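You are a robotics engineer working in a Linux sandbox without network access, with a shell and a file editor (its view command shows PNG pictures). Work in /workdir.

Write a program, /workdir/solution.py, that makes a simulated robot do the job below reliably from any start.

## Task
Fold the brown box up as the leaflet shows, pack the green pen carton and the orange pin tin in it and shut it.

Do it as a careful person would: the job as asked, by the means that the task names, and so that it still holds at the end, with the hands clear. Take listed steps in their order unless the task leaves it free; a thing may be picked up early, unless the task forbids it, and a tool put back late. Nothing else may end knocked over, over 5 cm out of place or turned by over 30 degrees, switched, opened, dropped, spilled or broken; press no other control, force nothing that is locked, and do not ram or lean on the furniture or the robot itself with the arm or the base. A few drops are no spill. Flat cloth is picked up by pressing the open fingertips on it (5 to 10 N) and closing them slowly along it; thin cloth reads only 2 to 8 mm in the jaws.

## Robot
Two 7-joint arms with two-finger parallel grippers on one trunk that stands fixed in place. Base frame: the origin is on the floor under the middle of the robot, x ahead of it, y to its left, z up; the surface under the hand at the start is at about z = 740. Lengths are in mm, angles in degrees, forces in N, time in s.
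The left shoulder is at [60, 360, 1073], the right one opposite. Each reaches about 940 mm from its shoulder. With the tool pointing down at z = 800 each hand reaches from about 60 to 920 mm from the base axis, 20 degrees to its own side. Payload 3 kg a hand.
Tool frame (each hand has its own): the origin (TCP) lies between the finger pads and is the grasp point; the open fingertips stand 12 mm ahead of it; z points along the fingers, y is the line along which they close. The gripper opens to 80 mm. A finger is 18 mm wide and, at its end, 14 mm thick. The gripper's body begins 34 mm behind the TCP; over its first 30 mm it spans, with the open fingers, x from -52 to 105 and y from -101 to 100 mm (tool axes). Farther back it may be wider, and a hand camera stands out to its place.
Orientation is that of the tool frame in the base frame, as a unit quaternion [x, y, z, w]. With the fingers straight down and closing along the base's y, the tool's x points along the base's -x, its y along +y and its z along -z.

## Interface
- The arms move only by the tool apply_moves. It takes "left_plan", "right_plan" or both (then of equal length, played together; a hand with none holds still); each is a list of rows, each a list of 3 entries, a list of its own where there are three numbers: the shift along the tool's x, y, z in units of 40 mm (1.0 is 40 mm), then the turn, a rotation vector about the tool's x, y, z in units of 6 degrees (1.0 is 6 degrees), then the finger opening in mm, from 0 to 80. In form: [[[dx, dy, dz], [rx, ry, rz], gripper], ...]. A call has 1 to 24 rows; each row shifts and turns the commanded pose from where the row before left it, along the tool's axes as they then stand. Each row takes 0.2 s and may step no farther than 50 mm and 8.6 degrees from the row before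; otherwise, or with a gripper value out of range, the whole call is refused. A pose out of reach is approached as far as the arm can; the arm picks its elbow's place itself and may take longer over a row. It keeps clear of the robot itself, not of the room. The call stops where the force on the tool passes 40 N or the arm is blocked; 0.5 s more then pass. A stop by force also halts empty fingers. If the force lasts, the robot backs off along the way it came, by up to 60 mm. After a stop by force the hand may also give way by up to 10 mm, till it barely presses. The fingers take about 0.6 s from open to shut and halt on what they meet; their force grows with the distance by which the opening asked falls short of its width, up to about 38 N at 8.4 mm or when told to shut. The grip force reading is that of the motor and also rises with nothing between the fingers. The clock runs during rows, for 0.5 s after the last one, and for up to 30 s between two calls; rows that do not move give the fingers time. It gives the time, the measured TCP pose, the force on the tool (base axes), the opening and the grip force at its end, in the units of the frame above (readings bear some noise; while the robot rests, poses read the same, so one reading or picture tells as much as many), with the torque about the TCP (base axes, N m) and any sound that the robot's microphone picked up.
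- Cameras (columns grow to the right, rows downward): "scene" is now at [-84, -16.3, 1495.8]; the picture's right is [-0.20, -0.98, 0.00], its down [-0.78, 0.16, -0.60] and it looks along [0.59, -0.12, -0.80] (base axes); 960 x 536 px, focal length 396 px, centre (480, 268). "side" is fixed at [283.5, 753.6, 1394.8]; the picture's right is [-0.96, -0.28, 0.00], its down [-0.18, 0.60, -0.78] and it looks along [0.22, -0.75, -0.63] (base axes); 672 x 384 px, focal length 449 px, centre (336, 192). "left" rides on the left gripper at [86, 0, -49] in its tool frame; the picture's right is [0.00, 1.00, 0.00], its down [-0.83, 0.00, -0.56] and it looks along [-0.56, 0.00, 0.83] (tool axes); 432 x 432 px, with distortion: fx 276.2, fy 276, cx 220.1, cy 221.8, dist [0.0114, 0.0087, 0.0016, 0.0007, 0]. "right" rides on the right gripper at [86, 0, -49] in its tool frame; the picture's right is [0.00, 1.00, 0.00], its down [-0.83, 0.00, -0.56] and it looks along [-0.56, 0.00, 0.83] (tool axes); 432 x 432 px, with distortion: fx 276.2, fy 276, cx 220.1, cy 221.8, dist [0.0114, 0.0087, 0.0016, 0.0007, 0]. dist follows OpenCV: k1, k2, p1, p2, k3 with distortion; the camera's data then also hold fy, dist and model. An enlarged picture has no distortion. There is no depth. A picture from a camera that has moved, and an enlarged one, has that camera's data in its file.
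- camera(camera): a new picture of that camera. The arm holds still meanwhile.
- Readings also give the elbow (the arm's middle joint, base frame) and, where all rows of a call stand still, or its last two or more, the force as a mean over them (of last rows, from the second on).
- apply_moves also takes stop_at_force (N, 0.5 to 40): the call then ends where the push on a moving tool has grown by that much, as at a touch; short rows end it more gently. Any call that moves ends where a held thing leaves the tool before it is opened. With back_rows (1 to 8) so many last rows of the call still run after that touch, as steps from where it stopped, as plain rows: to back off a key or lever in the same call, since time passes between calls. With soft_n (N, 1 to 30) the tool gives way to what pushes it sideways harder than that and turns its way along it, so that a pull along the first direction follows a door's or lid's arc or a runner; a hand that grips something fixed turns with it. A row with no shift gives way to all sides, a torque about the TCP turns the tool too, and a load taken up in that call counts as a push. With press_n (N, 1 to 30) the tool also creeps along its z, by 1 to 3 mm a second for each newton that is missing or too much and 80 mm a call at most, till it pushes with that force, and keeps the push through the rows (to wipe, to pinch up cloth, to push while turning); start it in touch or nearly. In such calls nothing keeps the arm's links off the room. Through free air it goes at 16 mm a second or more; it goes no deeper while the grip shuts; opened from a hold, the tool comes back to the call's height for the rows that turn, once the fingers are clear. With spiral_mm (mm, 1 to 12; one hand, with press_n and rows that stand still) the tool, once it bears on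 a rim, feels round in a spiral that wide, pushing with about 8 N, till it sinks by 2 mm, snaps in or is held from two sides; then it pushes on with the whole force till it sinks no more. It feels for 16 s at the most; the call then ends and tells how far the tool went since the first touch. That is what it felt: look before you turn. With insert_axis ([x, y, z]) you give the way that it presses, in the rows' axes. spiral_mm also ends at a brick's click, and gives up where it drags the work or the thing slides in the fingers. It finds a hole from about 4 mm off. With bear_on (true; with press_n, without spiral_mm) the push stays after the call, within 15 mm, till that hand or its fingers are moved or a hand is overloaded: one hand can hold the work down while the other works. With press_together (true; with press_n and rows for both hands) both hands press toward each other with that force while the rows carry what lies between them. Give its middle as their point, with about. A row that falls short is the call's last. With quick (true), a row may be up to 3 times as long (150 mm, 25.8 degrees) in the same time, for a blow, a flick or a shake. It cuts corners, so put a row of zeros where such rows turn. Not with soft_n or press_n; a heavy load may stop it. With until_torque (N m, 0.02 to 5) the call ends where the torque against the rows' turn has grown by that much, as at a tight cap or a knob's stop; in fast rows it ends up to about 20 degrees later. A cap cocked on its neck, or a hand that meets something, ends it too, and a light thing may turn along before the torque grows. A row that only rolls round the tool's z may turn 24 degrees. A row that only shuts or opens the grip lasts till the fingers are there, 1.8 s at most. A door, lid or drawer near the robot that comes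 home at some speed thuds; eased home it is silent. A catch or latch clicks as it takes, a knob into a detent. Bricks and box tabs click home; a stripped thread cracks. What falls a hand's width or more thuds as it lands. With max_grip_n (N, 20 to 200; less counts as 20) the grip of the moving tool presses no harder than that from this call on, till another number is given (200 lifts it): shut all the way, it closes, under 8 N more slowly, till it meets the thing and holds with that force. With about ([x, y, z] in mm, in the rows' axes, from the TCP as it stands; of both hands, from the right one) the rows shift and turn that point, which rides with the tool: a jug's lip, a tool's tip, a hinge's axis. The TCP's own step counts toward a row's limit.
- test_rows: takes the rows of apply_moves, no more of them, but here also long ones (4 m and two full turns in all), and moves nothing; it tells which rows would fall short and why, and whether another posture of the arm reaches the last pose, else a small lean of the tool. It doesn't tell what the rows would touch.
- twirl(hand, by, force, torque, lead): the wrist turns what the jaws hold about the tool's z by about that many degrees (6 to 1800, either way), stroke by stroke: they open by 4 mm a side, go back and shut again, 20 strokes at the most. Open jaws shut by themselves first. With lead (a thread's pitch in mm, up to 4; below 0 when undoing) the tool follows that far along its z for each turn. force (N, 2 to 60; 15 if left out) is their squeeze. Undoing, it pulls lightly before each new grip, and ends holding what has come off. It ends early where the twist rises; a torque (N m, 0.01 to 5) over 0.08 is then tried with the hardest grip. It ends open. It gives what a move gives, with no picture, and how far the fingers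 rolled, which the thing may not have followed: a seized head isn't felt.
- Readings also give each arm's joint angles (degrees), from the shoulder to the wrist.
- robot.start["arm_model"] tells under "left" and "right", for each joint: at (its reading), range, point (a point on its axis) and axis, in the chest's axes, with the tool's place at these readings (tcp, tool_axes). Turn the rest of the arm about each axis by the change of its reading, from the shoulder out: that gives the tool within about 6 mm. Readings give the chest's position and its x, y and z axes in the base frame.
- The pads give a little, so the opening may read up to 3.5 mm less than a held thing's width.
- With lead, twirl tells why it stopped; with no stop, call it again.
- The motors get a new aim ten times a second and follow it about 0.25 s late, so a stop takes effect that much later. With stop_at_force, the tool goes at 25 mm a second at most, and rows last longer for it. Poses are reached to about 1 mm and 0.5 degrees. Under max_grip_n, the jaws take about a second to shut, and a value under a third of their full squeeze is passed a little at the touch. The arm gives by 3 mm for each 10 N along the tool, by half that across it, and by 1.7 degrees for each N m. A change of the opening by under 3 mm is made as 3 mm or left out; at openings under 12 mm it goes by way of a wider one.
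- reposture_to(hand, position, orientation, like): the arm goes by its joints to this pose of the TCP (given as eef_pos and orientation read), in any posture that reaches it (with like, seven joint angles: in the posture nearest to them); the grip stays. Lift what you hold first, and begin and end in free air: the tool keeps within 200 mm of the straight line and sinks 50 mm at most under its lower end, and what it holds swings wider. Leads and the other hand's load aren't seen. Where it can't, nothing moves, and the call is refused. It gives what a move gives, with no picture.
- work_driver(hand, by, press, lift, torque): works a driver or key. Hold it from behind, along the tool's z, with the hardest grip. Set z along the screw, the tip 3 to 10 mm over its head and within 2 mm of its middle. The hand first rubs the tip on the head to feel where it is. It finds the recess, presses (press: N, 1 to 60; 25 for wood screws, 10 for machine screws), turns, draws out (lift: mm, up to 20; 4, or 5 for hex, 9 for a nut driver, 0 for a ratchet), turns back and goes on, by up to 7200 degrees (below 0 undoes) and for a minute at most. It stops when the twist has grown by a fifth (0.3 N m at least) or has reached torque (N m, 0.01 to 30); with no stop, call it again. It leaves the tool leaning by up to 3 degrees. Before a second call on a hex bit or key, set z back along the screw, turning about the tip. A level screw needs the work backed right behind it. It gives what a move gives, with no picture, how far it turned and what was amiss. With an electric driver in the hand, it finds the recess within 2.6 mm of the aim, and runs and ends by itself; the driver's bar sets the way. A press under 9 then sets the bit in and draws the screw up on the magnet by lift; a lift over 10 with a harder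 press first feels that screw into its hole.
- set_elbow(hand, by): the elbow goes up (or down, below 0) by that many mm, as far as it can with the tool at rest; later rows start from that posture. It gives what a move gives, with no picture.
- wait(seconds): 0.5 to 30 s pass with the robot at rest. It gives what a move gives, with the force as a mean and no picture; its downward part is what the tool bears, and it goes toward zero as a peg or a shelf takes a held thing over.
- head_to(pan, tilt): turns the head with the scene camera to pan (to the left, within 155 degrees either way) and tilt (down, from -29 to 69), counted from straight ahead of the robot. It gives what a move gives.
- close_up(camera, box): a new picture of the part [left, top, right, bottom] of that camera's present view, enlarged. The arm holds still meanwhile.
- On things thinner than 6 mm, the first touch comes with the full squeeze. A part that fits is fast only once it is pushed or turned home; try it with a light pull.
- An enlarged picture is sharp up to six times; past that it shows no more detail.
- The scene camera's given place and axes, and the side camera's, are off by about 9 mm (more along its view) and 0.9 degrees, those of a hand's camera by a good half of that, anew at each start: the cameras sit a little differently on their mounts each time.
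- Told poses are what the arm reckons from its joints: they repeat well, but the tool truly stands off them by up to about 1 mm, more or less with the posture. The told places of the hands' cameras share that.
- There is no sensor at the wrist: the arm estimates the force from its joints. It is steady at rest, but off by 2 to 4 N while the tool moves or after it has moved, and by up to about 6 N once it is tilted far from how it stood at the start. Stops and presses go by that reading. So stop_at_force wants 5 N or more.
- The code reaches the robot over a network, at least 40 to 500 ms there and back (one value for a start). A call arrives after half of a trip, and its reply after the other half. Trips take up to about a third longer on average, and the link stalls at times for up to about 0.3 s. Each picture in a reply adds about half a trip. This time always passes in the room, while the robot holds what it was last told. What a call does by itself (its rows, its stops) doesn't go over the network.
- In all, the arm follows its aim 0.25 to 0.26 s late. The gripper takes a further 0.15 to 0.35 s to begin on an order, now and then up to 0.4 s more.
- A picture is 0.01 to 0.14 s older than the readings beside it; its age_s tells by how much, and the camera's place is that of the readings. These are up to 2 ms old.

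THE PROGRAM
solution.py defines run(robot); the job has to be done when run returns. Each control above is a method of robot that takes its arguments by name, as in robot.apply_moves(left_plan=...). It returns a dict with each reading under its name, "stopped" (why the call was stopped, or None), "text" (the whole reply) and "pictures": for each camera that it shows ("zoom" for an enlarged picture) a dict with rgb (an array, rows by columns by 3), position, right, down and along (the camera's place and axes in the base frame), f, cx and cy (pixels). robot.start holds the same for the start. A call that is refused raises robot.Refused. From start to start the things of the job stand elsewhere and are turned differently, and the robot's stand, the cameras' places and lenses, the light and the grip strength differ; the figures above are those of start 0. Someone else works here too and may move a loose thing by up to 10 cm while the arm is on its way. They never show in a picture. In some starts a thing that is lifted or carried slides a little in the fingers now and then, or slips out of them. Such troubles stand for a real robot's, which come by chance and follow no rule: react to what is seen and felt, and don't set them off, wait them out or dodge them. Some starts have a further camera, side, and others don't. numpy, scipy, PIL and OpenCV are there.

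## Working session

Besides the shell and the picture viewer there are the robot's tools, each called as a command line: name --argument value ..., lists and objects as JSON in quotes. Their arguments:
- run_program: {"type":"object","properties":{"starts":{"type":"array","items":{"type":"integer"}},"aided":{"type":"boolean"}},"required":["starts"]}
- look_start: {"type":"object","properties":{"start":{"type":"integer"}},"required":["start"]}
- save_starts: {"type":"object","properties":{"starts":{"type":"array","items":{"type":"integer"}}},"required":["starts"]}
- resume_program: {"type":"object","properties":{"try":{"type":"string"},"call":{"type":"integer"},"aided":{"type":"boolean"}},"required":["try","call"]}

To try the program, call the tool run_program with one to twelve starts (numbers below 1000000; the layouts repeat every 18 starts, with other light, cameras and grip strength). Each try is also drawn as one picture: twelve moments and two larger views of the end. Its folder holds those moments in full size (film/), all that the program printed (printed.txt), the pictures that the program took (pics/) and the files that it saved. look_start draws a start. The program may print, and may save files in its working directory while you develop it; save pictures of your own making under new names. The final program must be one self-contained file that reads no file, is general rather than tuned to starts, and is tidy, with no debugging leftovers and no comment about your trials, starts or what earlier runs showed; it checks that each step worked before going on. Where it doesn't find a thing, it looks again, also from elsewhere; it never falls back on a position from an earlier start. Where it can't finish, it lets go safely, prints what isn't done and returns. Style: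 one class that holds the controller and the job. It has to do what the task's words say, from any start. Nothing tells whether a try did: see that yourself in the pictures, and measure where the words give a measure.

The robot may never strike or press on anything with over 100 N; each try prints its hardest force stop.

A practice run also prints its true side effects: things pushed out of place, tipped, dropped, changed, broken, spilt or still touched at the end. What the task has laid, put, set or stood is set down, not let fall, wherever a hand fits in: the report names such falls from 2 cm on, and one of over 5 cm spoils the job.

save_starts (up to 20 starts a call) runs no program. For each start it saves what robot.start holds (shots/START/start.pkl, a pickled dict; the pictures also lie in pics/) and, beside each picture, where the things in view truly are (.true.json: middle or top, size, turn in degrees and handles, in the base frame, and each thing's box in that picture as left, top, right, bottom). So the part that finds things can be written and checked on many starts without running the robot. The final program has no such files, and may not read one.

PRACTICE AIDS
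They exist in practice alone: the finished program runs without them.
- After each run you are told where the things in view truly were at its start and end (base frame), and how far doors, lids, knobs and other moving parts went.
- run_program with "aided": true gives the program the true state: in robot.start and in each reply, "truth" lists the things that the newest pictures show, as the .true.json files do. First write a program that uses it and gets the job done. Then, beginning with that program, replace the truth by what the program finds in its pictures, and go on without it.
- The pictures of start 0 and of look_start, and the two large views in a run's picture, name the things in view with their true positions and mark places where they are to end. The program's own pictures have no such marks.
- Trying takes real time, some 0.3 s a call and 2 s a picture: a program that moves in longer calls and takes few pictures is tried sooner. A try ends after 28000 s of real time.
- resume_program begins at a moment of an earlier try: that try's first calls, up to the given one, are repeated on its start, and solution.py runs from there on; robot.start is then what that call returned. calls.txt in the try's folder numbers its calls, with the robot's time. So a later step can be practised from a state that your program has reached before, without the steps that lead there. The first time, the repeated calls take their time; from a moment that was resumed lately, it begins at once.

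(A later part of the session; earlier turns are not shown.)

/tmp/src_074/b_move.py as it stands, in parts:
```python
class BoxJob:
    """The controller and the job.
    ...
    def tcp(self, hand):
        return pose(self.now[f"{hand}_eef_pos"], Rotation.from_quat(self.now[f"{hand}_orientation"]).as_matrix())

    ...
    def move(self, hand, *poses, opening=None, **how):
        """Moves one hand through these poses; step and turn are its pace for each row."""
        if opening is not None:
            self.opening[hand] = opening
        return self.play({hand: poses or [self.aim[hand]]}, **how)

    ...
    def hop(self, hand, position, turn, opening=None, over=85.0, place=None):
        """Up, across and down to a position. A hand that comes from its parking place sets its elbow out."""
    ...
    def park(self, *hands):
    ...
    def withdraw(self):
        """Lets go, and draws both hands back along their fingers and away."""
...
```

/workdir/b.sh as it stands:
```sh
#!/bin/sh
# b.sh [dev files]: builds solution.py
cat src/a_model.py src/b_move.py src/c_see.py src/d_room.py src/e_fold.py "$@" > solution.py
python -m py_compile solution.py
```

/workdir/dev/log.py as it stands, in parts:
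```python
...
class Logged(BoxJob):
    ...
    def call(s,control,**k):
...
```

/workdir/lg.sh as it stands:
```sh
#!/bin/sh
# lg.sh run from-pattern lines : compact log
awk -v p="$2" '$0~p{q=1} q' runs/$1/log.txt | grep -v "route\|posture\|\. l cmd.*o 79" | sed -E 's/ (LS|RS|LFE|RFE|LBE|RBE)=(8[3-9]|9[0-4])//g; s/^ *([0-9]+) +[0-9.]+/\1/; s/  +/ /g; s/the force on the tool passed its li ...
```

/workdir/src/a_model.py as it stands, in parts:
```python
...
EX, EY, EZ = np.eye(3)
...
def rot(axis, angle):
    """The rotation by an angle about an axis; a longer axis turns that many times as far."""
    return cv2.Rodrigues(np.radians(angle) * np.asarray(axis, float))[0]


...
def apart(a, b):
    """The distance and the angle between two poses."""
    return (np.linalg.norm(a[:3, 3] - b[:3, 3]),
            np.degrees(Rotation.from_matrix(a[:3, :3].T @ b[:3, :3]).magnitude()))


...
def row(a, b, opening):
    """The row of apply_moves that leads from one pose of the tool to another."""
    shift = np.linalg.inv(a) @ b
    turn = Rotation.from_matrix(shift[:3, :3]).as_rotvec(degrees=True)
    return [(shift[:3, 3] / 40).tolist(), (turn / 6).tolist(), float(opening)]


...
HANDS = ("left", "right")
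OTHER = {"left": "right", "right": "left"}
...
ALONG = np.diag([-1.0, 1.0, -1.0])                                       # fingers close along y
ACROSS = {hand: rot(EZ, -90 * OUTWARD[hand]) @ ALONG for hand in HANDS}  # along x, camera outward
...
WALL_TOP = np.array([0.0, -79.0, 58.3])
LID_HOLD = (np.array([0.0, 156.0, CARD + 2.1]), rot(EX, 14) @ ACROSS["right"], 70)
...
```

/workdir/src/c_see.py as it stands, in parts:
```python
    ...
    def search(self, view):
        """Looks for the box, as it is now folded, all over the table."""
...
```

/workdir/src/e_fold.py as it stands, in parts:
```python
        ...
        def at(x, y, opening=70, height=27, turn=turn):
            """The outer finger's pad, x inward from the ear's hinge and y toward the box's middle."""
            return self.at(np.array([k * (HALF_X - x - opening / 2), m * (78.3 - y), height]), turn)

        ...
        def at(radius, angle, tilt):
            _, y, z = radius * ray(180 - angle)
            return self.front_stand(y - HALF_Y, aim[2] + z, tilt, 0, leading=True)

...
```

```bash
cd /workdir && cat > dev/probe4.py <<'EOF'

def run(robot):
    s=BoxJob(robot); s.park(*HANDS); up=25*EZ
    J=lambda h:np.round(s.now[h+'_joint angles']).astype(int).tolist()
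    def room(hand,p,turn,d):
        ps=[s.aim[hand]]+[s.at(np.array(p)+up+k*np.array(d,float),turn) for k in range(-40,100,6)]
        x=robot.test_rows(**{hand+'_plan':[row(a,b,0) for a,b in zip(ps,ps[1:])]})['text']; m=re.search(r'row (\d+)',x)
        return '%d%s'%(-40+6*(int(m[1])-1),'' if 'other arm' in x else '?') if m else 'ok'
    def case(label,place,holder,hp,ht,start,tests):
        s.place=np.array(place,float); w=OTHER[holder]
        try:
            s.hop(holder,np.array(hp,float)+up+10*EZ,ht,80,over=120); s.move(holder,*[s.at(np.array(hp,float)+up+z*EZ,ht) for z in range(9,-1,-1)],hold=6)
            s.hop(w,np.array(start,float)+up,ACROSS[w],0,over=120)
            for by in (0,-60,-60,-80):
                if by:
                    before=s.tcp(holder); s.call('set_elbow',hand=holder,by=by)
                print(label,by,J(holder),np.round(s.now[holder+'_elbow']).astype(int).tolist(),'%.1f'%apart(s.aim[holder],s.tcp(holder))[0],*[room(w,*t) for t in tests])
        except (InterruptedError,robot.Refused) as e: print(label,str(e)[:100])
        s.withdraw()
    ears=[((-86,54,27),ACROSS['left'],(0,-1,0)),((86,54,27),ACROSS['left'],(0,-1,0))]
    for lean in (0,30):
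        case('ears%d'%lean,(410,-200,12),'right',WALL_TOP,rot(EX,lean)@ACROSS['right'],(-60,200,27),ears)
    side=[((-135,0,42),rot(EY,12)@ACROSS['right'],(1,0,0)),((-135,0,42),rot(EY,12)@ACROSS['right'],(0,1,0)),((-50,-55,20),ACROSS['right'],(0,1,0))]
    case('side2',(463,215,-18),'left',(78,95,3),ALONG,(-170,-60,20),side)
    case('side4',(413,92,-17),'left',(78,95,3),ALONG,(-170,-60,20),side)
    wing=[((-128,232,36),rot(EY,10)@ACROSS['left'],(0,-1,0)),((-65,232,12),ACROSS['left'],(0,-1,0))]
    case('wing',(410,-200,12),'right',*LID_HOLD[:2],(-150,280,20),wing)
EOF
./b.sh dev/probe4.py; ./lg.sh 079_start400 "==== 2" 400 125 | awk '$1>=48 && $1<=79' | grep -v "spot\|lower\|pick"; ./lg.sh 079_start400 "==== 7" 400 125 | awk '$1<=386' | grep -v " r cmd\|> hold"| head -32
```

```text
54 > hold left [78. 95. 3.] 80
61 match right True est [414.3 90.7 -16.8] | err [ 1.3 -0.8 -0.2] 
61 > lift right left side 0
61 > push_edge right [-146.7 0. 0. ] [-1. 0. 0.] 5.3
65 ~ [415. 91. -16. 0.]
65 . r cmd [-153.2 -0. 0.4] off [-5. -1.2 1.7] a0.5 F [-9. -2. 0.] o 0.0 g31
65 = (array([-153.2, 0. , 0.4]), np.float64(5.010926212383509))
70 match right True est [417.1 89.5 -16.5] | err [ 1.5 -0.9 -0.3] 
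70 > lift right left side 0
70 > push_edge right [-146.7 0. 0. ] [-1. 0. 0.] 5.3
74 ~ [417. 90. -16. 0.]
74 . r cmd [-153.3 -0. 0.4] off [-6. -1.9 1.4] a0.4 F [-11. -4. 2.] o 0.0 g31
74 = (array([-153.2, 0. , 0.4]), np.float64(6.042114272499305))
79 match right True est [417.8 89.3 -16.3] | err [ 1.6 -1. -0.2] 
79 => False est [417.8 89.3 -16.3] | err [ 1.6 -1. -0.2] 
79 ==== 2 folding one side up
329 ==== 7 folding the lid's flap
336 match left True est [ 411.1 -198.8 12. ] FW=91 WT=90 IW=90 LF=6 RBE=96 | err [-0.1 1.9 0. ] LF=0 WT=87
336 > lift left lid flap 0
336 > push_edge left [ 0. 335.5 0. ] [0. 1. 0.] 5.3
340 . l cmd [ -0. 342. -0.2] off [1.1 4.7 1.6] a0.5 F [-0. 11. 2.] o 0.0 g30
340 = (array([ 0. , 342.1, -0.2]), np.float64(4.705588290030448))
345 match left True est [ 411.8 -198.7 12.2] FW=91 WT=90 IW=90 LF=12 RBE=96 | err [-0.6 3.4 0.1] LF=0 WT=87
345 > fold left lid flap 112 0 50
352 match left True est [ 411.3 -198.9 12. ] FW=91 WT=90 IW=90 LF=12 RBE=96 | err [-1.3 3.2 -0.1] LF=0 WT=87
352 > lift left lid flap 0
352 > push_edge left [ 0. 335.5 0. ] [0. 1. 0.] 5.3
356 . l cmd [ -0. 342.1 -0.2] off [1.7 4.7 1.4] a0.8 F [-2. 11. 4.] o 0.0 g31
356 = (array([ 0. , 342.1, -0.2]), np.float64(4.687901510542872))
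357 ~ [ 413. -203. 12. 0.]
361 match left True est [ 412.7 -201. 12.1] FW=91 WT=90 IW=90 LF=4 RBE=96 | err [-0.1 1.6 -0. ] LF=0 WT=87
361 => False est [ 412.7 -201. 12.1] FW=91 WT=90 IW=90 LF=4 RBE=96 | err [-0.1 1.6 -0. ] LF=0 WT=87
361 ==== 7 folding the lid's flap
368 match left True est [ 412.1 -200.6 12.1] FW=91 WT=90 IW=90 LF=6 RBE=96 | err [-0.2 1.8 0. ] LF=0 WT=87
368 > lift left lid flap 0
368 > push_edge left [ 0. 335.5 0. ] [0. 1. 0.] 5.3
372 . l cmd [ -0. 342.1 -0.2] off [1.8 4.7 1.1] a0.6 F [-1. 12. 3.] o 0.0 g31
372 = (array([ 0. , 342.1, -0.2]), np.float64(4.708112203809719))
377 match left True est [ 412.7 -201.1 12.1] FW=91 WT=90 IW=90 LF=6 RBE=96 | err [-0.5 2. 0.1] LF=0 WT=87
377 > lift left lid flap 0
377 > push_edge left [ 0. 335.5 0. ] [0. 1. 0.] 5.3
381 . l cmd [ -0. 342.1 -0.2] off [1.5 5.7 1.4] a0.5 F [-3. 12. 2.] o 0.0 g31
381 = (array([ 0. , 342.1, -0.2]), np.float64(5.6618408514910925))
386 match left True est [ 412.9 -201.5 12.1] FW=91 WT=90 IW=90 LF=8 RBE=96 | err [-0.4 2. 0.1] LF=0 WT=87
386 => False est [ 412.9 -201.5 12.1] FW=91 WT=90 IW=90 LF=8 RBE=96 | err [-0.4 2. 0.1] LF=0 WT=87
386 ==== 7 folding the lid's flap
```

run_program --starts '[17]' --aided true

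```text
start 17: the program ran to its end; ended at 216 s after 159 calls; force stops 0; side effects: none; picture: runs/080_start17/film.png
truly, at the start (base frame, mm): brown box middle [448.0, 276.0, 741.0], turned -13.0 degrees; green pen carton middle [404.0, -44.0, 749.0], turned 102.0 degrees; brown box inside top [449.0, 278.0, 743.0], turned -13.0 degrees; orange pin tin middle [624.0, 46.0, 749.0], turned 79.0 degrees; brown box left side middle [332.0, 303.0, 741.0], turned to 0.0 degrees (shut 90.0, open 0.0); brown box back wall middle [473.0, 383.0, 741.0], turned to -0.0 degrees (shut 90.0, open 0.0); brown box left back ear middle [357.0, 408.0, 741.0], turned to 0.0 degrees (shut 90.0, open 0.0); brown box left front ear middle [308.0, 198.0, 741.0], turned to -0.0 degrees (shut 90.0, open 0.0); brown box front wall middle [424.0, 170.0, 741.0], turned to -0.0 degrees (shut 90.0, open 0.0); brown box right side middle [564.0, 249.0, 741.0], turned to 0.0 degrees (shut 90.0, open 0.0); brown box lid middle [496.0, 484.0, 741.0], turned to 0.0 degrees (shut 90.0, open 0.0); brown box left lid wing middle [392.0, 512.0, 741.0], turned to 0.0 degrees (shut 90.0, open 0.0); brown box wall top middle [417.0, 140.0, 741.0], turned to -0.0 degrees (shut 90.0, open 0.0); brown box right back ear middle [588.0, 354.0, 741.0], turned to 0.0 degrees (shut 90.0, open 0.0); brown box right front ear middle [540.0, 144.0, 741.0], turned to -0.0 degrees (shut 90.0, open 0.0); brown box inner wall middle [410.0, 110.0, 741.0], turned to -0.0 degrees (shut 90.0, open 0.0)
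truly, at the end (base frame, mm): brown box middle [448.0, 276.0, 741.0], turned -13.0 degrees; green pen carton middle [404.0, -44.0, 749.0], turned 102.0 degrees; brown box inside top [449.0, 278.0, 743.0], turned -13.0 degrees; orange pin tin middle [624.0, 46.0, 749.0], turned 79.0 degrees; brown box left lid wing middle [392.0, 512.0, 741.0], turned to 0.0 degrees (shut 90.0, open 0.0); brown box lid middle [496.0, 484.0, 741.0], turned to 0.0 degrees (shut 90.0, open 0.0); brown box lid flap middle [519.0, 581.0, 741.0], turned to 0.0 degrees (shut 90.0, open 0.0); brown box left back ear middle [357.0, 408.0, 741.0], turned to 0.0 degrees (shut 90.0, open 0.0); brown box back wall middle [473.0, 383.0, 741.0], turned to -0.0 degrees (shut 90.0, open 0.0); brown box right lid wing middle [603.0, 463.0, 741.0], turned to 0.0 degrees (shut 90.0, open 0.0); brown box left side middle [332.0, 303.0, 741.0], turned to 0.0 degrees (shut 90.0, open 0.0); brown box right back ear middle [588.0, 354.0, 741.0], turned to 0.0 degrees (shut 90.0, open 0.0); thumb nut middle [580.0, 800.0, 747.0], turned 90.0 degrees
truly, parts that move: brown box left side turns from 90 (shut) to 0 (open) degrees: 0 at the start, 0 to 0 on the way, 0 at the end; brown box back wall turns from 90 (shut) to 0 (open) degrees: -0 at the start, -0 to -0 on the way, -0 at the end; brown box left back ear turns from 90 (shut) to 0 (open) degrees: 0 at the start, 0 to 0 on the way, 0 at the end; brown box left front ear turns from 90 (shut) to 0 (open) degrees: -0 at the start, -0 to -0 on the way, -0 at the end; brown box front wall turns from 90 (shut) to 0 (open) degrees: -0 at the start, -0 to -0 on the way, -0 at the end; brown box right side turns from 90 (shut) to 0 (open) degrees: 0 at the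 start, 0 to 0 on the way, 0 at the end; brown box lid turns from 90 (shut) to 0 (open) degrees: 0 at the start, 0 to 0 on the way, 0 at the end; brown box left lid wing turns from 90 (shut) to 0 (open) degrees: 0 at the start, 0 to 0 on the way, 0 at the end
ears0 0 [-74, 20, 76, 157, -49, 26, -54] [173, -459, 1363] 0.5 32 62
ears0 -60 [-80, 39, 80, 154, -69, 42, -42] [175, -553, 1310] 0.5 56 62
ears0 -60 [-83, 52, 82, 153, -78, 54, -38] [172, -606, 1256] 0.3 62 62
ears0 -80 [-85, 67, 83, 153, -84, 66, -36] [167, -646, 1190] 0.6 68 62
ears30 0 [-90, 53, 73, 154, -47, 34, -75] [141, -627, 1244] 1.1 ok ok
ears30 -60 [-93, 63, 74, 152, -58, 42, -67] [125, -656, 1195] 1.0 ok ok
ears30 -60 [-95, 73, 75, 151, -66, 50, -63] [110, -675, 1145] 1.2 ok ok
ears30 -80 [-99, 86, 76, 150, -75, 62, -59] [91, -685, 1074] 1.1 ok ok
side2 0 [-51, 47, 55, 128, -65, 41, 33] [279, 522, 1254] 0.9 2 2 38
side2 -60 [-60, 60, 65, 127, -78, 54, 38] [270, 576, 1199] 0.7 14 14 50
side2 -60 [-65, 72, 72, 126, -86, 65, 39] [261, 608, 1143] 0.7 20 14 50
side2 -80 [-70, 89, 78, 126, -96, 80, 39] [245, 629, 1061] 0.8 20 14 50
side4 0 [-38, 46, 55, 131, -66, 40, 50] [307, 464, 1260] 0.7 ok 38 74
side4 -60 [-47, 59, 65, 130, -78, 53, 55] [312, 519, 1206] 0.7 ok 44 86
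side4 -60 [-52, 71, 72, 129, -86, 64, 56] [311, 554, 1149] 0.8 ok 50 86
side4 -80 [-56, 87, 78, 129, -96, 79, 56] [302, 579, 1070] 1.2 ok 50 86
wing 0 [-29, 45, 55, 143, -74, 22, -14] [316, -425, 1265] 0.6 68 56
wing -60 [-39, 58, 63, 142, -85, 35, -10] [330, -483, 1210] 0.7 68 56
wing -60 [-45, 70, 68, 142, -92, 47, -10] [332, -523, 1152] 0.8 68 56
wing -80 [-50, 84, 72, 142, -98, 60, -11] [324, -553, 1081] 0.6 68 56
```

```bash
cd /workdir; wc -l src/*.py; cat src/a_model.py src/b_move.py
```

```text
  329 src/a_model.py
  176 src/b_move.py
  250 src/c_see.py
  203 src/d_room.py
  419 src/e_fold.py
 1377 total
"""Folds the brown box as its leaflet shows, packs the pen carton and the pin tin, and shuts it.

Lengths are in mm, angles in degrees. Work on the box is described in the box's own frame: the origin
is on the table under the middle of its floor, y runs from the front wall to the lid and z is up.
A "place" is x, y and yaw on the table. A hand's position is that of the middle between its fingertips.
"""
import re
from contextlib import suppress
from itertools import product
from types import SimpleNamespace

import cv2
import numpy as np
from scipy.ndimage import distance_transform_edt, map_coordinates
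from scipy.optimize import least_squares
from scipy.spatial.transform import Rotation

EX, EY, EZ = np.eye(3)
TABLE = 740.0


# ---------------------------------------------------------------- geometry

def rot(axis, angle):
    """The rotation by an angle about an axis; a longer axis turns that many times as far."""
    return cv2.Rodrigues(np.radians(angle) * np.asarray(axis, float))[0]


def pose(position, turn=np.eye(3)):
    result = np.eye(4)
    result[:3, :3], result[:3, 3] = turn, position
    return result


def frame(place, height=0.0):
    """The pose, in the base frame, of what lies at a place on the table."""
    return pose([place[0], place[1], TABLE + height], rot(EZ, place[2]))


def carried(transform, points):
    return np.asarray(points, float) @ transform[:3, :3].T + transform[:3, 3]


def spread(places, points):
    """The x and y of points, given in a thing's own frame, for each of the thing's places."""
    places, points = np.asarray(places, float)[..., None, :], np.asarray(points, float)
    cos, sin = np.cos(np.radians(places[..., 2])), np.sin(np.radians(places[..., 2]))
    return np.stack([places[..., 0] + cos * points[:, 0] - sin * points[:, 1],
                     places[..., 1] + sin * points[:, 0] + cos * points[:, 1]], -1)


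def shifted(a, b):
    """How far a place is from another, with a degree counting as 2 mm."""
    return np.linalg.norm((np.asarray(a) - b) * (1, 1, 2), axis=-1)


def apart(a, b):
    """The distance and the angle between two poses."""
    return (np.linalg.norm(a[:3, 3] - b[:3, 3]),
            np.degrees(Rotation.from_matrix(a[:3, :3].T @ b[:3, :3]).magnitude()))


def between(a, b, share):
    turn = Rotation.from_matrix(a[:3, :3].T @ b[:3, :3]).as_rotvec()
    return pose(a[:3, 3] + share * (b[:3, 3] - a[:3, 3]),
                a[:3, :3] @ Rotation.from_rotvec(share * turn).as_matrix())


def row(a, b, opening):
    """The row of apply_moves that leads from one pose of the tool to another."""
    shift = np.linalg.inv(a) @ b
    turn = Rotation.from_matrix(shift[:3, :3]).as_rotvec(degrees=True)
    return [(shift[:3, 3] / 40).tolist(), (turn / 6).tolist(), float(opening)]


def ray(angle):
    """The direction that rises by this angle from y toward z."""
    return rot(EX, angle) @ EY


# ---------------------------------------------------------------- the robot

HANDS = ("left", "right")
OTHER = {"left": "right", "right": "left"}
OUTWARD = {"left": 1, "right": -1}
SHOULDER = {hand: np.array([60.0, 360.0 * OUTWARD[hand]]) for hand in HANDS}
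REACH = (320, 765)          # from shoulder to wrist, seen from above
SHOULDER_ROOM = 245         # from a wrist to the other arm's shoulder
ELBOW_OUT = np.array([[-126, 40, 121, 160, -44, 53, 32], [-35, 49, 49, 80, -38, 68, 19]])
ELBOW_OUT_AT = (350, 720)   # how far straight ahead of the shoulder these two postures hold the tool
TIP = 12.3                  # from the TCP to the fingertips
PALM = 46.3                 # from the gripper's body to the fingertips
THICK, WIDE = 14.5, 17.5    # a fingertip, along and across the line of closing
FINGER = np.array([(x, y, z) for x in (-10, 10) for y, z in ((-1, 13), (16, 13), (-1, -26), (32, -26))], float)
ALONG = np.diag([-1.0, 1.0, -1.0])                                       # fingers close along y
ACROSS = {hand: rot(EZ, -90 * OUTWARD[hand]) @ ALONG for hand in HANDS}  # along x, camera outward
LEANING = rot(EX, -30) @ ALONG                                           # the left hand at the lid
PARKED = {hand: pose([400, 540 * OUTWARD[hand], 1060], rot(EZ, -45 * OUTWARD[hand]) @ ALONG)
          for hand in HANDS}


def handy(hand, yaw):
    """Of a yaw and its opposite, the one that suits this hand's wrist."""
    return OUTWARD[hand] * (45 - (45 - OUTWARD[hand] * yaw) % 180)


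def hand_hull(position, turn, opening):
    """The outermost points of the fingertips, the gripper's body and its camera."""
    points = [(x, y * (opening / 2 + THICK), 0) for x, y in product((-9, 9), (-1, 1))]
    points += [(x, y, -46) for x, y in product((-30, 30), (-101, 101))] + [(-52, 0, -56), (105, 0, -60)]
    return carried(pose(position, turn), points)


# ---------------------------------------------------------------- the box and the goods

def band(half, y0, y1, half_at_end=None):
    """The corners of a strip that is centred on x = 0 and runs from y0 to y1."""
    end = half_at_end or half
    return [(-half, y0), (half, y0), (end, y1), (-end, y1)]


def panel(parent, hinge, axis, outline):
    """A piece of card that folds up about an axis; points along its rim are kept for finding it."""
    corners = np.array([(x, y, 0.0) for x, y in outline])
    hinge, axis = np.array([*hinge, 0.0]), np.array(axis, float)
    out, rim = np.cross(EZ, axis), []
    for a, b in zip(corners, np.roll(corners, -1, 0)):
        length = np.linalg.norm(b - a)
        along, count = (b - a) / length, max(1, int(length / 6))
        normal = np.cross(along, EZ) * np.sign(np.cross(along, EZ) @ (a - corners.mean(0)))
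        rim += [(a + (b - a) * (i + 0.5) / count, along, normal) for i in range(count)]
    return SimpleNamespace(parent=parent, hinge=hinge, axis=axis, out=out, rim=np.array(rim),
                           length=((corners - hinge) @ out).max(),
                           solid=np.vstack([corners - CARD / 2 * EZ, corners + CARD / 2 * EZ]))


CARD = 3.0
WALL = 55.1                 # from hinge to hinge
LID = 153.1
HALF_X, HALF_Y = 91.5, 81.5
WALL_TOP = np.array([0.0, -79.0, 58.3])
LID_HOLD = (np.array([0.0, 156.0, CARD + 2.1]), rot(EX, 14) @ ACROSS["right"], 70)
FRONT_GRIP = (np.array([0.0, -78.5, 17.0]), ALONG, 3 * CARD)
SIDES = {"left": -1, "right": 1}
ENDS = {"front": -1, "back": 1}
PANELS = {
    "floor": panel(None, (0, 0), EX, band(HALF_X, -HALF_Y, HALF_Y)),
    "front wall": panel("floor", (0, -HALF_Y), -EX, band(93, -HALF_Y, -136.6)),
    "wall top": panel("front wall", (0, -136.6), -EX, band(89, -136.6, -143.4)),
    "inner wall": panel("wall top", (0, -143.4), -EX, band(89, -143.4, -196.3, 86.3)),
    "back wall": panel("floor", (0, HALF_Y), EX, band(HALF_X, HALF_Y, 136.6)),
    "lid": panel("back wall", (0, 136.6), EX, band(87, 136.6, 289.7)),
    "lid flap": panel("lid", (0, 289.7), EX, band(82.3, 289.7, 335.5, 70.8)),
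}
EAR = np.array([(94.5, 78.3), (144.8, 78.3), (144.8, 117.5), (135, 137.8), (94.5, 137.8)])
WING = np.array([(87, 141.5), (100, 145.3), (110.5, 154), (120, 166), (134.3, 193.5), (134.3, 263.4), (87, 282.5)])
for _side, _k in SIDES.items():
    PANELS[f"{_side} side"] = panel("floor", (_k * HALF_X, 0), -_k * EY, [
        (_k * HALF_X, -78.3), (_k * 146.7, -78.3), (_k * 146.7, 78.3), (_k * HALF_X, 78.3)])
    PANELS[f"{_side} lid wing"] = panel("lid", (_k * 87, 232), -_k * EY, WING * (_k, 1))
    for _end, _m in ENDS.items():
        PANELS[f"{_side} {_end} ear"] = panel(f"{_side} side", (0, _m * 78.3), _m * EX, EAR * (_k, _m))
LOCKED_BY_TABS = ["front wall", "wall top", "inner wall", "left side", "right side", "left front ear",
                  "right front ear"]


def hangs_on(name, names):
    return name is not None and (name in names or hangs_on(PANELS[name].parent, names))


def panel_frames(place, angles):
    """For each panel, the transform from its place in the flat blank to the base frame."""
    frames = {"floor": frame(place, CARD / 2)}
    for name, angle in angles.items():
        part = PANELS[name]
        turn = rot(part.axis, angle)
        frames[name] = frames[part.parent] @ pose(part.hinge - turn @ part.hinge, turn)
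    return frames


def bendings(name):
    """The angles that a panel may have once it was worked on, with those of the panels that bend along with it."""
    if name.endswith("side"):  # folding a side far over bends its ears outward
        ears = [name.replace("side", f"{end} ear") for end in ENDS]
        return [{name: angle, **dict.fromkeys(ears, bend * (angle > 60))}
                for angle, bend in product(range(0, 112, 3), (-10, -20, -30))]
    if name == "front wall":
        return [{name: wall, "wall top": 0.25 * curl, "inner wall": 0.75 * curl}
                for wall, curl in product(range(0, 91, 3), range(0, 181, 6))]
    if name == "lid":
        return [{"back wall": wall, name: lid, "lid flap": 88 if wall + lid > 155 else 55}
                for wall, lid in product(range(0, 91, 5), range(0, 96, 5)) if lid < wall + 20]
    return [{name: angle} for angle in range(-42 if "ear" in name else 0, 91 if "wall" in name else 136, 3)]


def good(width, outline):
    """A flat thing to pack: its width in the fingers and its outline."""
    return SimpleNamespace(width=width, outline=np.array(outline, float),
                           solid=np.array([(x, y, z) for x, y in outline for z in (0, 18)], float))


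CARTON, TIN = "green pen carton", "orange pin tin"
GOODS = {CARTON: good(42, list(product((-70, -35, 0, 35, 70), (-21, 21)))),
         TIN: good(54, [(rot(EZ, angle) @ EX)[:2] * 27 for angle in range(0, 360, 15)])}
GRASP_HEIGHT = 7.0


def station(outline, support, *stands):
    """The room that a step takes: the card's outline, what must rest on the table, the hands' farthest stands."""
    hull = np.vstack([hand_hull(position, turn, opening) for _, position, turn, opening in stands])
    corners = np.array(outline, float)
    rim = np.vstack([np.linspace(a, b, 5)[:-1] for a, b in zip(corners, np.roll(corners, -1, 0))])
    return SimpleNamespace(points=np.vstack([np.c_[rim, np.zeros(len(rim))], hull]), outline=corners,
                           support=np.array(support),
                           wrists=[(hand, position - 220 * turn[:, 2]) for hand, position, turn, _ in stands])


FLAT = [(-88, -200), (88, -200), (147, -138), (147, 138), (135, 264), (71, 336),
        (-71, 336), (-135, 264), (-147, 138), (-147, -138)]
TRAY = [(-94, -84), (94, -84), (135, 190), (135, 264), (71, 336), (-71, 336), (-135, 264), (-135, 190)]
STATIONS = {
    **{(side, hand): station(FLAT, band(70, -110, 150), (OTHER[hand], (-60 * k, -95 * m, 3), ALONG, 80),
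                             (hand, (135 * k, 0, 42), rot(EY, -12 * k) @ ACROSS[hand], 0),
                             *((hand, (170 * k, y * m, 0), ACROSS[hand], 0) for y in (0, 55)))
       for side, k in SIDES.items() for hand, m in OUTWARD.items()},
    "front": station(FLAT, band(70, -170, 200), ("left", (0, 148, 3), ALONG, 80), ("right", (0, -245, 3), ALONG, 44),
                     *(("right", (99 * k, -152, 17), ACROSS["right"], 70) for k in SIDES.values())),
    "back ears": station(TRAY, band(80, -85, 85), ("right", WALL_TOP, ACROSS["right"], 80),
                         *(("left", (99 * k, 152, 17), ACROSS["left"], 70) for k in SIDES.values())),
    "lid flap": station(TRAY, band(70, -85, 200), ("right", *LID_HOLD), ("right", *FRONT_GRIP),
                        ("left", (0, 356, 0), ALONG, 0)),
    **{f"{side} lid wing": station(TRAY, band(70, -85, 200), ("right", *LID_HOLD), ("right", *FRONT_GRIP),
                                   ("left", (158 * k, 236, 0), ACROSS["left"], 0)) for side, k in SIDES.items()},
    "lid": station(TRAY, band(85, -82, 82), ("right", (0, -78, 28), ALONG, 40),
                   ("right", WALL_TOP, rot(EX, 45) @ ACROSS["right"], 60),
                   ("left", (0, 380, 50), LEANING, 0), ("left", (0, 45, 60), ALONG, 80)),
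}
ORDER = ["front", "back ears", "lid flap", "left lid wing", "right lid wing", "lid"]


# ---------------------------------------------------------------- pictures and the map of the table

def develop(camera, picture):
    """A picture without distortion, sorted by how its colours differ from the table's green.

    A pixel's vote is 1 for card, -1 for the table and a little below 0 for anything else.
    """
    lens = np.array([[picture["f"], 0, picture["cx"]], [0, picture.get("fy", picture["f"]), picture["cy"]], [0, 0, 1]])
    rgb = picture["rgb"]
    if "dist" in picture:
        rgb = cv2.undistort(rgb, lens, np.asarray(picture["dist"], float))
    red, green, blue = np.log(cv2.GaussianBlur(rgb.astype(np.float32), (0, 0), 0.7) + 4).transpose(2, 0, 1)
    warm, cold, lit = red - green, blue - green, red > np.log(30)
    greenish = (warm < -0.06) & (warm > -0.33) & (cold < -0.03) & (green > np.log(70))
    warm -= np.median(np.append(warm[greenish], [-0.16] * 300))
    cold -= np.median(np.append(cold[greenish], [-0.14] * 300))
    tin = (warm > 0.58) & (cold < -0.38) & (red > np.log(55))
    card = (warm > 0.2) & (warm - cold > 0.3) & lit & ~tin
    table = (abs(warm) < 0.12) & (abs(cold) < 0.11) & lit
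    carton = (warm < -0.22) & (cold < -0.05) & (green > np.log(35))
    axes = np.array([picture["right"], picture["down"], picture["along"]]).T
    return SimpleNamespace(camera=camera, lens=lens, pose=pose(picture["position"], axes), light=green,
                           brown=warm - cold / 2, card=card, table=table, masks={CARTON: carton, TIN: tin},
                           vote=np.where(card, 1, np.where(table, -1, -0.25)).astype(np.float32))


def sample(image, pixels):
    return map_coordinates(image, [pixels[..., 1], pixels[..., 0]], order=1, mode="nearest", output=float)


def paint(canvas, points):
    """Fills the convex hull of these pixels."""
    cv2.fillConvexPoly(canvas, cv2.convexHull((np.clip(points, -3000, 3000) * 16).astype(np.int32)), 1, shift=4)
    return canvas


def card_edges(view, pixels, normals, reach):
    """How far out along each normal the card's edge lies, and where there is one within reach."""
    steps = np.arange(-reach - 3, reach + 3.1, 0.5)
    line = pixels[:, None] + steps[:, None] * normals[:, None]
    brown = sample(view.brown, line)
    plausible = (sample(view.card, line)[:, :-12] > 0.5) & (brown[:, :-12] - brown[:, 12:] > 0.17)
    fall = (brown[:, 4:-8] - brown[:, 8:-4]) * plausible * (1 - 0.3 * (steps[6:-6] / reach) ** 2)
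    best = fall.argmax(1)
    window = np.take_along_axis(brown, best[:, None] + np.arange(13), 1)
    inner, outer = window[:, :2].mean(1, keepdims=True), window[:, -2:].mean(1, keepdims=True)
    share = np.clip((window - outer) / np.maximum(inner - outer, 0.05), 0, 1)
    return steps[best] + (share.sum(1) - 0.5) / 2, fall.max(1) > 0.07


CELL = 3.0
MAP_CORNER = np.array([120.0, -560.0])
MAP_POINTS = MAP_CORNER + CELL * np.stack(np.meshgrid(np.arange(310), np.arange(470)), -1)
PLACES = np.array(list(product(range(270, 721, 10), range(-240, 361, 10), range(-30, 31, 6))), float)
NEARBY = np.array(list(product(range(-40, 41, 4), range(-40, 41, 4), np.arange(-6, 6.1, 1.5))))


def cells(points):
    return (np.asarray(points)[..., :2] - MAP_CORNER) / CELL


def empty_map():
    return np.zeros(MAP_POINTS.shape[:2], np.uint8)


def distance_to(mask):
    """For each cell of the map, the distance to the marked area; below zero within it."""
    mask = mask.astype(bool)
    return CELL * (distance_transform_edt(~mask) - distance_transform_edt(mask))


def least(distances, places, points):
    """For each place of a thing, the least value of a distance map at the thing's points."""
    return sample(distances, cells(spread(places, points))).min(-1)


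def reach_margin(hand, wrists, farthest=REACH[1]):
    """How far a wrist, at each of these points, is within its arm's easy reach."""
    distance = np.linalg.norm(wrists - SHOULDER[hand], axis=-1)
    across = np.linalg.norm(wrists - SHOULDER[OTHER[hand]], axis=-1)
    return np.min([distance - REACH[0], farthest - distance, across - SHOULDER_ROOM], 0)


def arm_margin(hand, wrists, points):
    """How well the other arm's wrist, at these points, keeps clear of the bulge at the end of this forearm."""
    back = SHOULDER[hand] - wrists
    length = np.linalg.norm(back, axis=-1, keepdims=True)
    inward = OUTWARD[hand] * back[..., ::-1] * (-1, 1)
    return np.linalg.norm(wrists + (111 * back + 0.2 * (length - 600) * inward) / length - points, axis=-1) - 106

class BoxJob:
    """The controller and the job.

    A move that is stopped raises InterruptedError, upon which the step is tried afresh from what is
    then seen. RuntimeError ends the job.
    """

    def __init__(self, robot):
        self.robot = robot
        self.now = robot.start
        self.aim = {hand: self.tcp(hand) for hand in HANDS}
        self.opening = dict.fromkeys(HANDS, 80.0)
        self.working = set()
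        self.carrying = False
        self.clicks = 0
        self.mount = {camera: np.zeros(6) for camera in ("scene", *HANDS)}
        self.place = np.zeros(3)
        self.angle = {name: 0.0 for name in PANELS if name != "floor"}
        self.goods = {}
        self.clear = self.support = self.station = None
        self.dead_ends = []

    # ------------------------------------------------------------ moving

    def call(self, control, **arguments):
        reply = getattr(self.robot, control)(**arguments)
        self.now = {**self.now, **reply}
        self.clicks += reply["text"].count("click")
        return reply

    def wait(self, seconds):
        self.call("wait", seconds=seconds)

    def tcp(self, hand):
        return pose(self.now[f"{hand}_eef_pos"], Rotation.from_quat(self.now[f"{hand}_orientation"]).as_matrix())

    def at(self, position, turn, place=None):
        """The TCP's pose that has the fingertips at a position in the box's frame, or in that of a place."""
        return frame(self.place if place is None else place) @ pose(position - TIP * turn[:, 2], turn)

    def in_box_frame(self, tcp):
        """The fingertips' position in the box's frame, and the hand's turn, for a pose of the TCP."""
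        tool = np.linalg.inv(frame(self.place)) @ tcp
        return tool[:3, 3] + TIP * tool[:3, 2], tool[:3, :3]

    def tip(self, hand, measured=False):
        """Where in the box's frame the fingertips are told to be, or are, and how the hand is turned."""
        return self.in_box_frame(self.tcp(hand) if measured else self.aim[hand])

    def send(self, marks, feel):
        """Plays one row for each of these poses. Returns how many were done, and why no more."""
        for first in range(0, len(next(iter(marks.values()))), 24):
            arguments = {"stop_at_force": feel} if feel else {}
            for hand, poses in marks.items():
                poses = [self.aim[hand], *poses[first:first + 24]]
                arguments[f"{hand}_plan"] = [row(a, b, self.opening[hand]) for a, b in zip(poses, poses[1:])]
                self.aim[hand] = poses[-1]
            reply = self.call("apply_moves", **arguments)
            if reply["stopped"]:
                self.aim = {hand: self.tcp(hand) for hand in HANDS}
                return first + int(re.search(r"row (\d+)|$", reply["stopped"])[1] or 1) - 1, reply["stopped"]
            for hand in marks:
                if f"{hand} hand out of reach" in reply["text"] and apart(self.aim[hand], self.tcp(hand))[0] > 8:
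                    goal, self.aim[hand] = self.aim[hand], self.tcp(hand)
                    if goal[2, 3] < TABLE + 120:
                        self.dead_ends.append((self.station, self.place))
                        return first, f"the {hand} hand falls short"
        return 0, None

    def play(self, paths, step=30.0, turn=7.0, hold=0, feel=None):
        """Moves hands through their poses together; with feel (N), tells whether a touch ended it.

        The move goes on after card has slid between the fingers, which is reported as a thing let go.
        A slow move also goes on after a jolt or two, as card that snaps over gives them.
        """
        jolts = 2 if step <= 8 else 0
        for _ in range(8):
            aims, marks = dict(self.aim), {hand: [self.aim[hand]] for hand in paths}
            for goals in zip(*paths.values()):
                legs = [(marks[hand][-1], goal) for hand, goal in zip(paths, goals)]
                count = int(np.ceil(max(1, np.max([np.divide(apart(*leg), (step, turn)) for leg in legs]) - 1e-6)))
                for hand, leg in zip(paths, legs):
                    marks[hand] += [between(*leg, (i + 1) / count) for i in range(count)]
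            marks = {hand: poses[1:] + poses[-1:] * hold for hand, poses in marks.items()}
            done, stopped = self.send(marks, feel)
            if not stopped or (feel and "force" in stopped):
                return bool(stopped)
            if jolts and "force" in stopped:
                jolts, done = jolts - 1, max(0, done - 2)
            elif self.carrying or "held thing" not in stopped:
                break
            count = len(next(iter(marks.values())))
            paths, hold = {hand: marks.get(hand, [aims[hand]] * count)[done:] for hand in HANDS}, 0
        raise InterruptedError(stopped)

    def move(self, hand, *poses, opening=None, **how):
        """Moves one hand through these poses; step and turn are its pace for each row."""
        if opening is not None:
            self.opening[hand] = opening
        return self.play({hand: poses or [self.aim[hand]]}, **how)

    def grip(self, hand, opening):
        opens = opening > self.opening[hand]
        self.move(hand, opening=opening, hold=4)
        if opens:
            self.aim[hand] = self.tcp(hand)

    def rise(self, hand, height=90.0):
        position, turn = self.tip(hand)
        if position[2] < height - 1:
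            self.move(hand, self.at([*position[:2], height], turn), step=25)
        if apart(self.aim[hand], self.tcp(hand))[0] > 2.5:
            self.aim[hand] = self.tcp(hand)

    def hop(self, hand, position, turn, opening=None, over=85.0, place=None):
        """Up, across and down to a position. A hand that comes from its parking place sets its elbow out."""
        if hand not in self.working:
            above = self.at([*position[:2], max(position[2], 250)], turn, place)
            self.move(hand, above, step=45, turn=8.5)
            self.set_elbow(hand, above)
            self.working.add(hand)
        self.rise(hand, over)
        self.move(hand, self.at([*position[:2], max(position[2], over)], turn, place), self.at(position, turn, place),
                  opening=opening, step=40, turn=8.5)

    def set_elbow(self, hand, goal):
        """Takes the posture with the elbow outward, which leaves the other arm the most room."""
        x, y = goal[:2, 3] - SHOULDER[hand]
        bearing = -OUTWARD[hand] * np.degrees(np.arctan2(y, x))
        yaw = -OUTWARD[hand] * np.degrees(np.arctan2(-goal[1, 0], -goal[0, 0]))
        joints = np.array([np.interp(np.hypot(x, y), ELBOW_OUT_AT, ends) for ends in ELBOW_OUT.T])
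        joints[[0, 6]] += bearing, bearing - yaw
        with suppress(self.robot.Refused):
            self.call("reposture_to", hand=hand, position=goal[:3, 3].tolist(), like=joints.tolist(),
                      orientation=Rotation.from_matrix(goal[:3, :3]).as_quat().tolist())
        self.aim[hand] = self.tcp(hand)

    def park(self, *hands):
        hands = [hand for hand in hands if apart(self.aim[hand], PARKED[hand])[0] > 20]
        for hand in hands:
            if self.now[f"{hand}_opening"] > self.opening[hand] + 2:
                self.grip(hand, min(80, self.now[f"{hand}_opening"] + 30))
            self.rise(hand, 200)
            self.working.discard(hand)
        if hands:
            self.play({hand: [PARKED[hand]] for hand in hands}, step=45, turn=8.5)

    def withdraw(self):
        """Lets go, and draws both hands back along their fingers and away."""
        for hand in sorted(self.working, reverse=True):
            with suppress(InterruptedError):
                self.grip(hand, min(80, max(self.opening[hand], self.now[f"{hand}_opening"] + 16)))
            with suppress(InterruptedError):
                self.move(hand, self.aim[hand] @ pose([0, 0, -35]), step=12)
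                self.grip(hand, 80)
                self.move(hand, self.aim[hand] @ pose([0, 0, -25]), step=12)
        for hand in HANDS:
            with suppress(InterruptedError):
                self.park(hand)

    def touch(self, hand, height):
        """Lowers the fingertips onto what is expected at this height, and tells where they meet it."""
        position, turn = self.tip(hand)
        depths = (4, 2.8, 1.7, 0.7, -0.3, -1.3, -2.3)
        self.move(hand, *(self.at([*position[:2], height + depth], turn) for depth in depths), step=8)
        level = self.tip(hand, measured=True)[0][2]
        if level > height + 5:
            raise InterruptedError("the fingers can't get down")
        return level

    def hold(self, hand, position, turn, opening=80, depth=6.5, over=85.0):
        """Holds the card down with the fingertips, by aiming this far below the touch."""
        self.hop(hand, position + 10 * EZ, turn, opening, over)
        self.move(hand, self.at([*position[:2], self.touch(hand, position[2]) - depth], turn), step=1.2)
```

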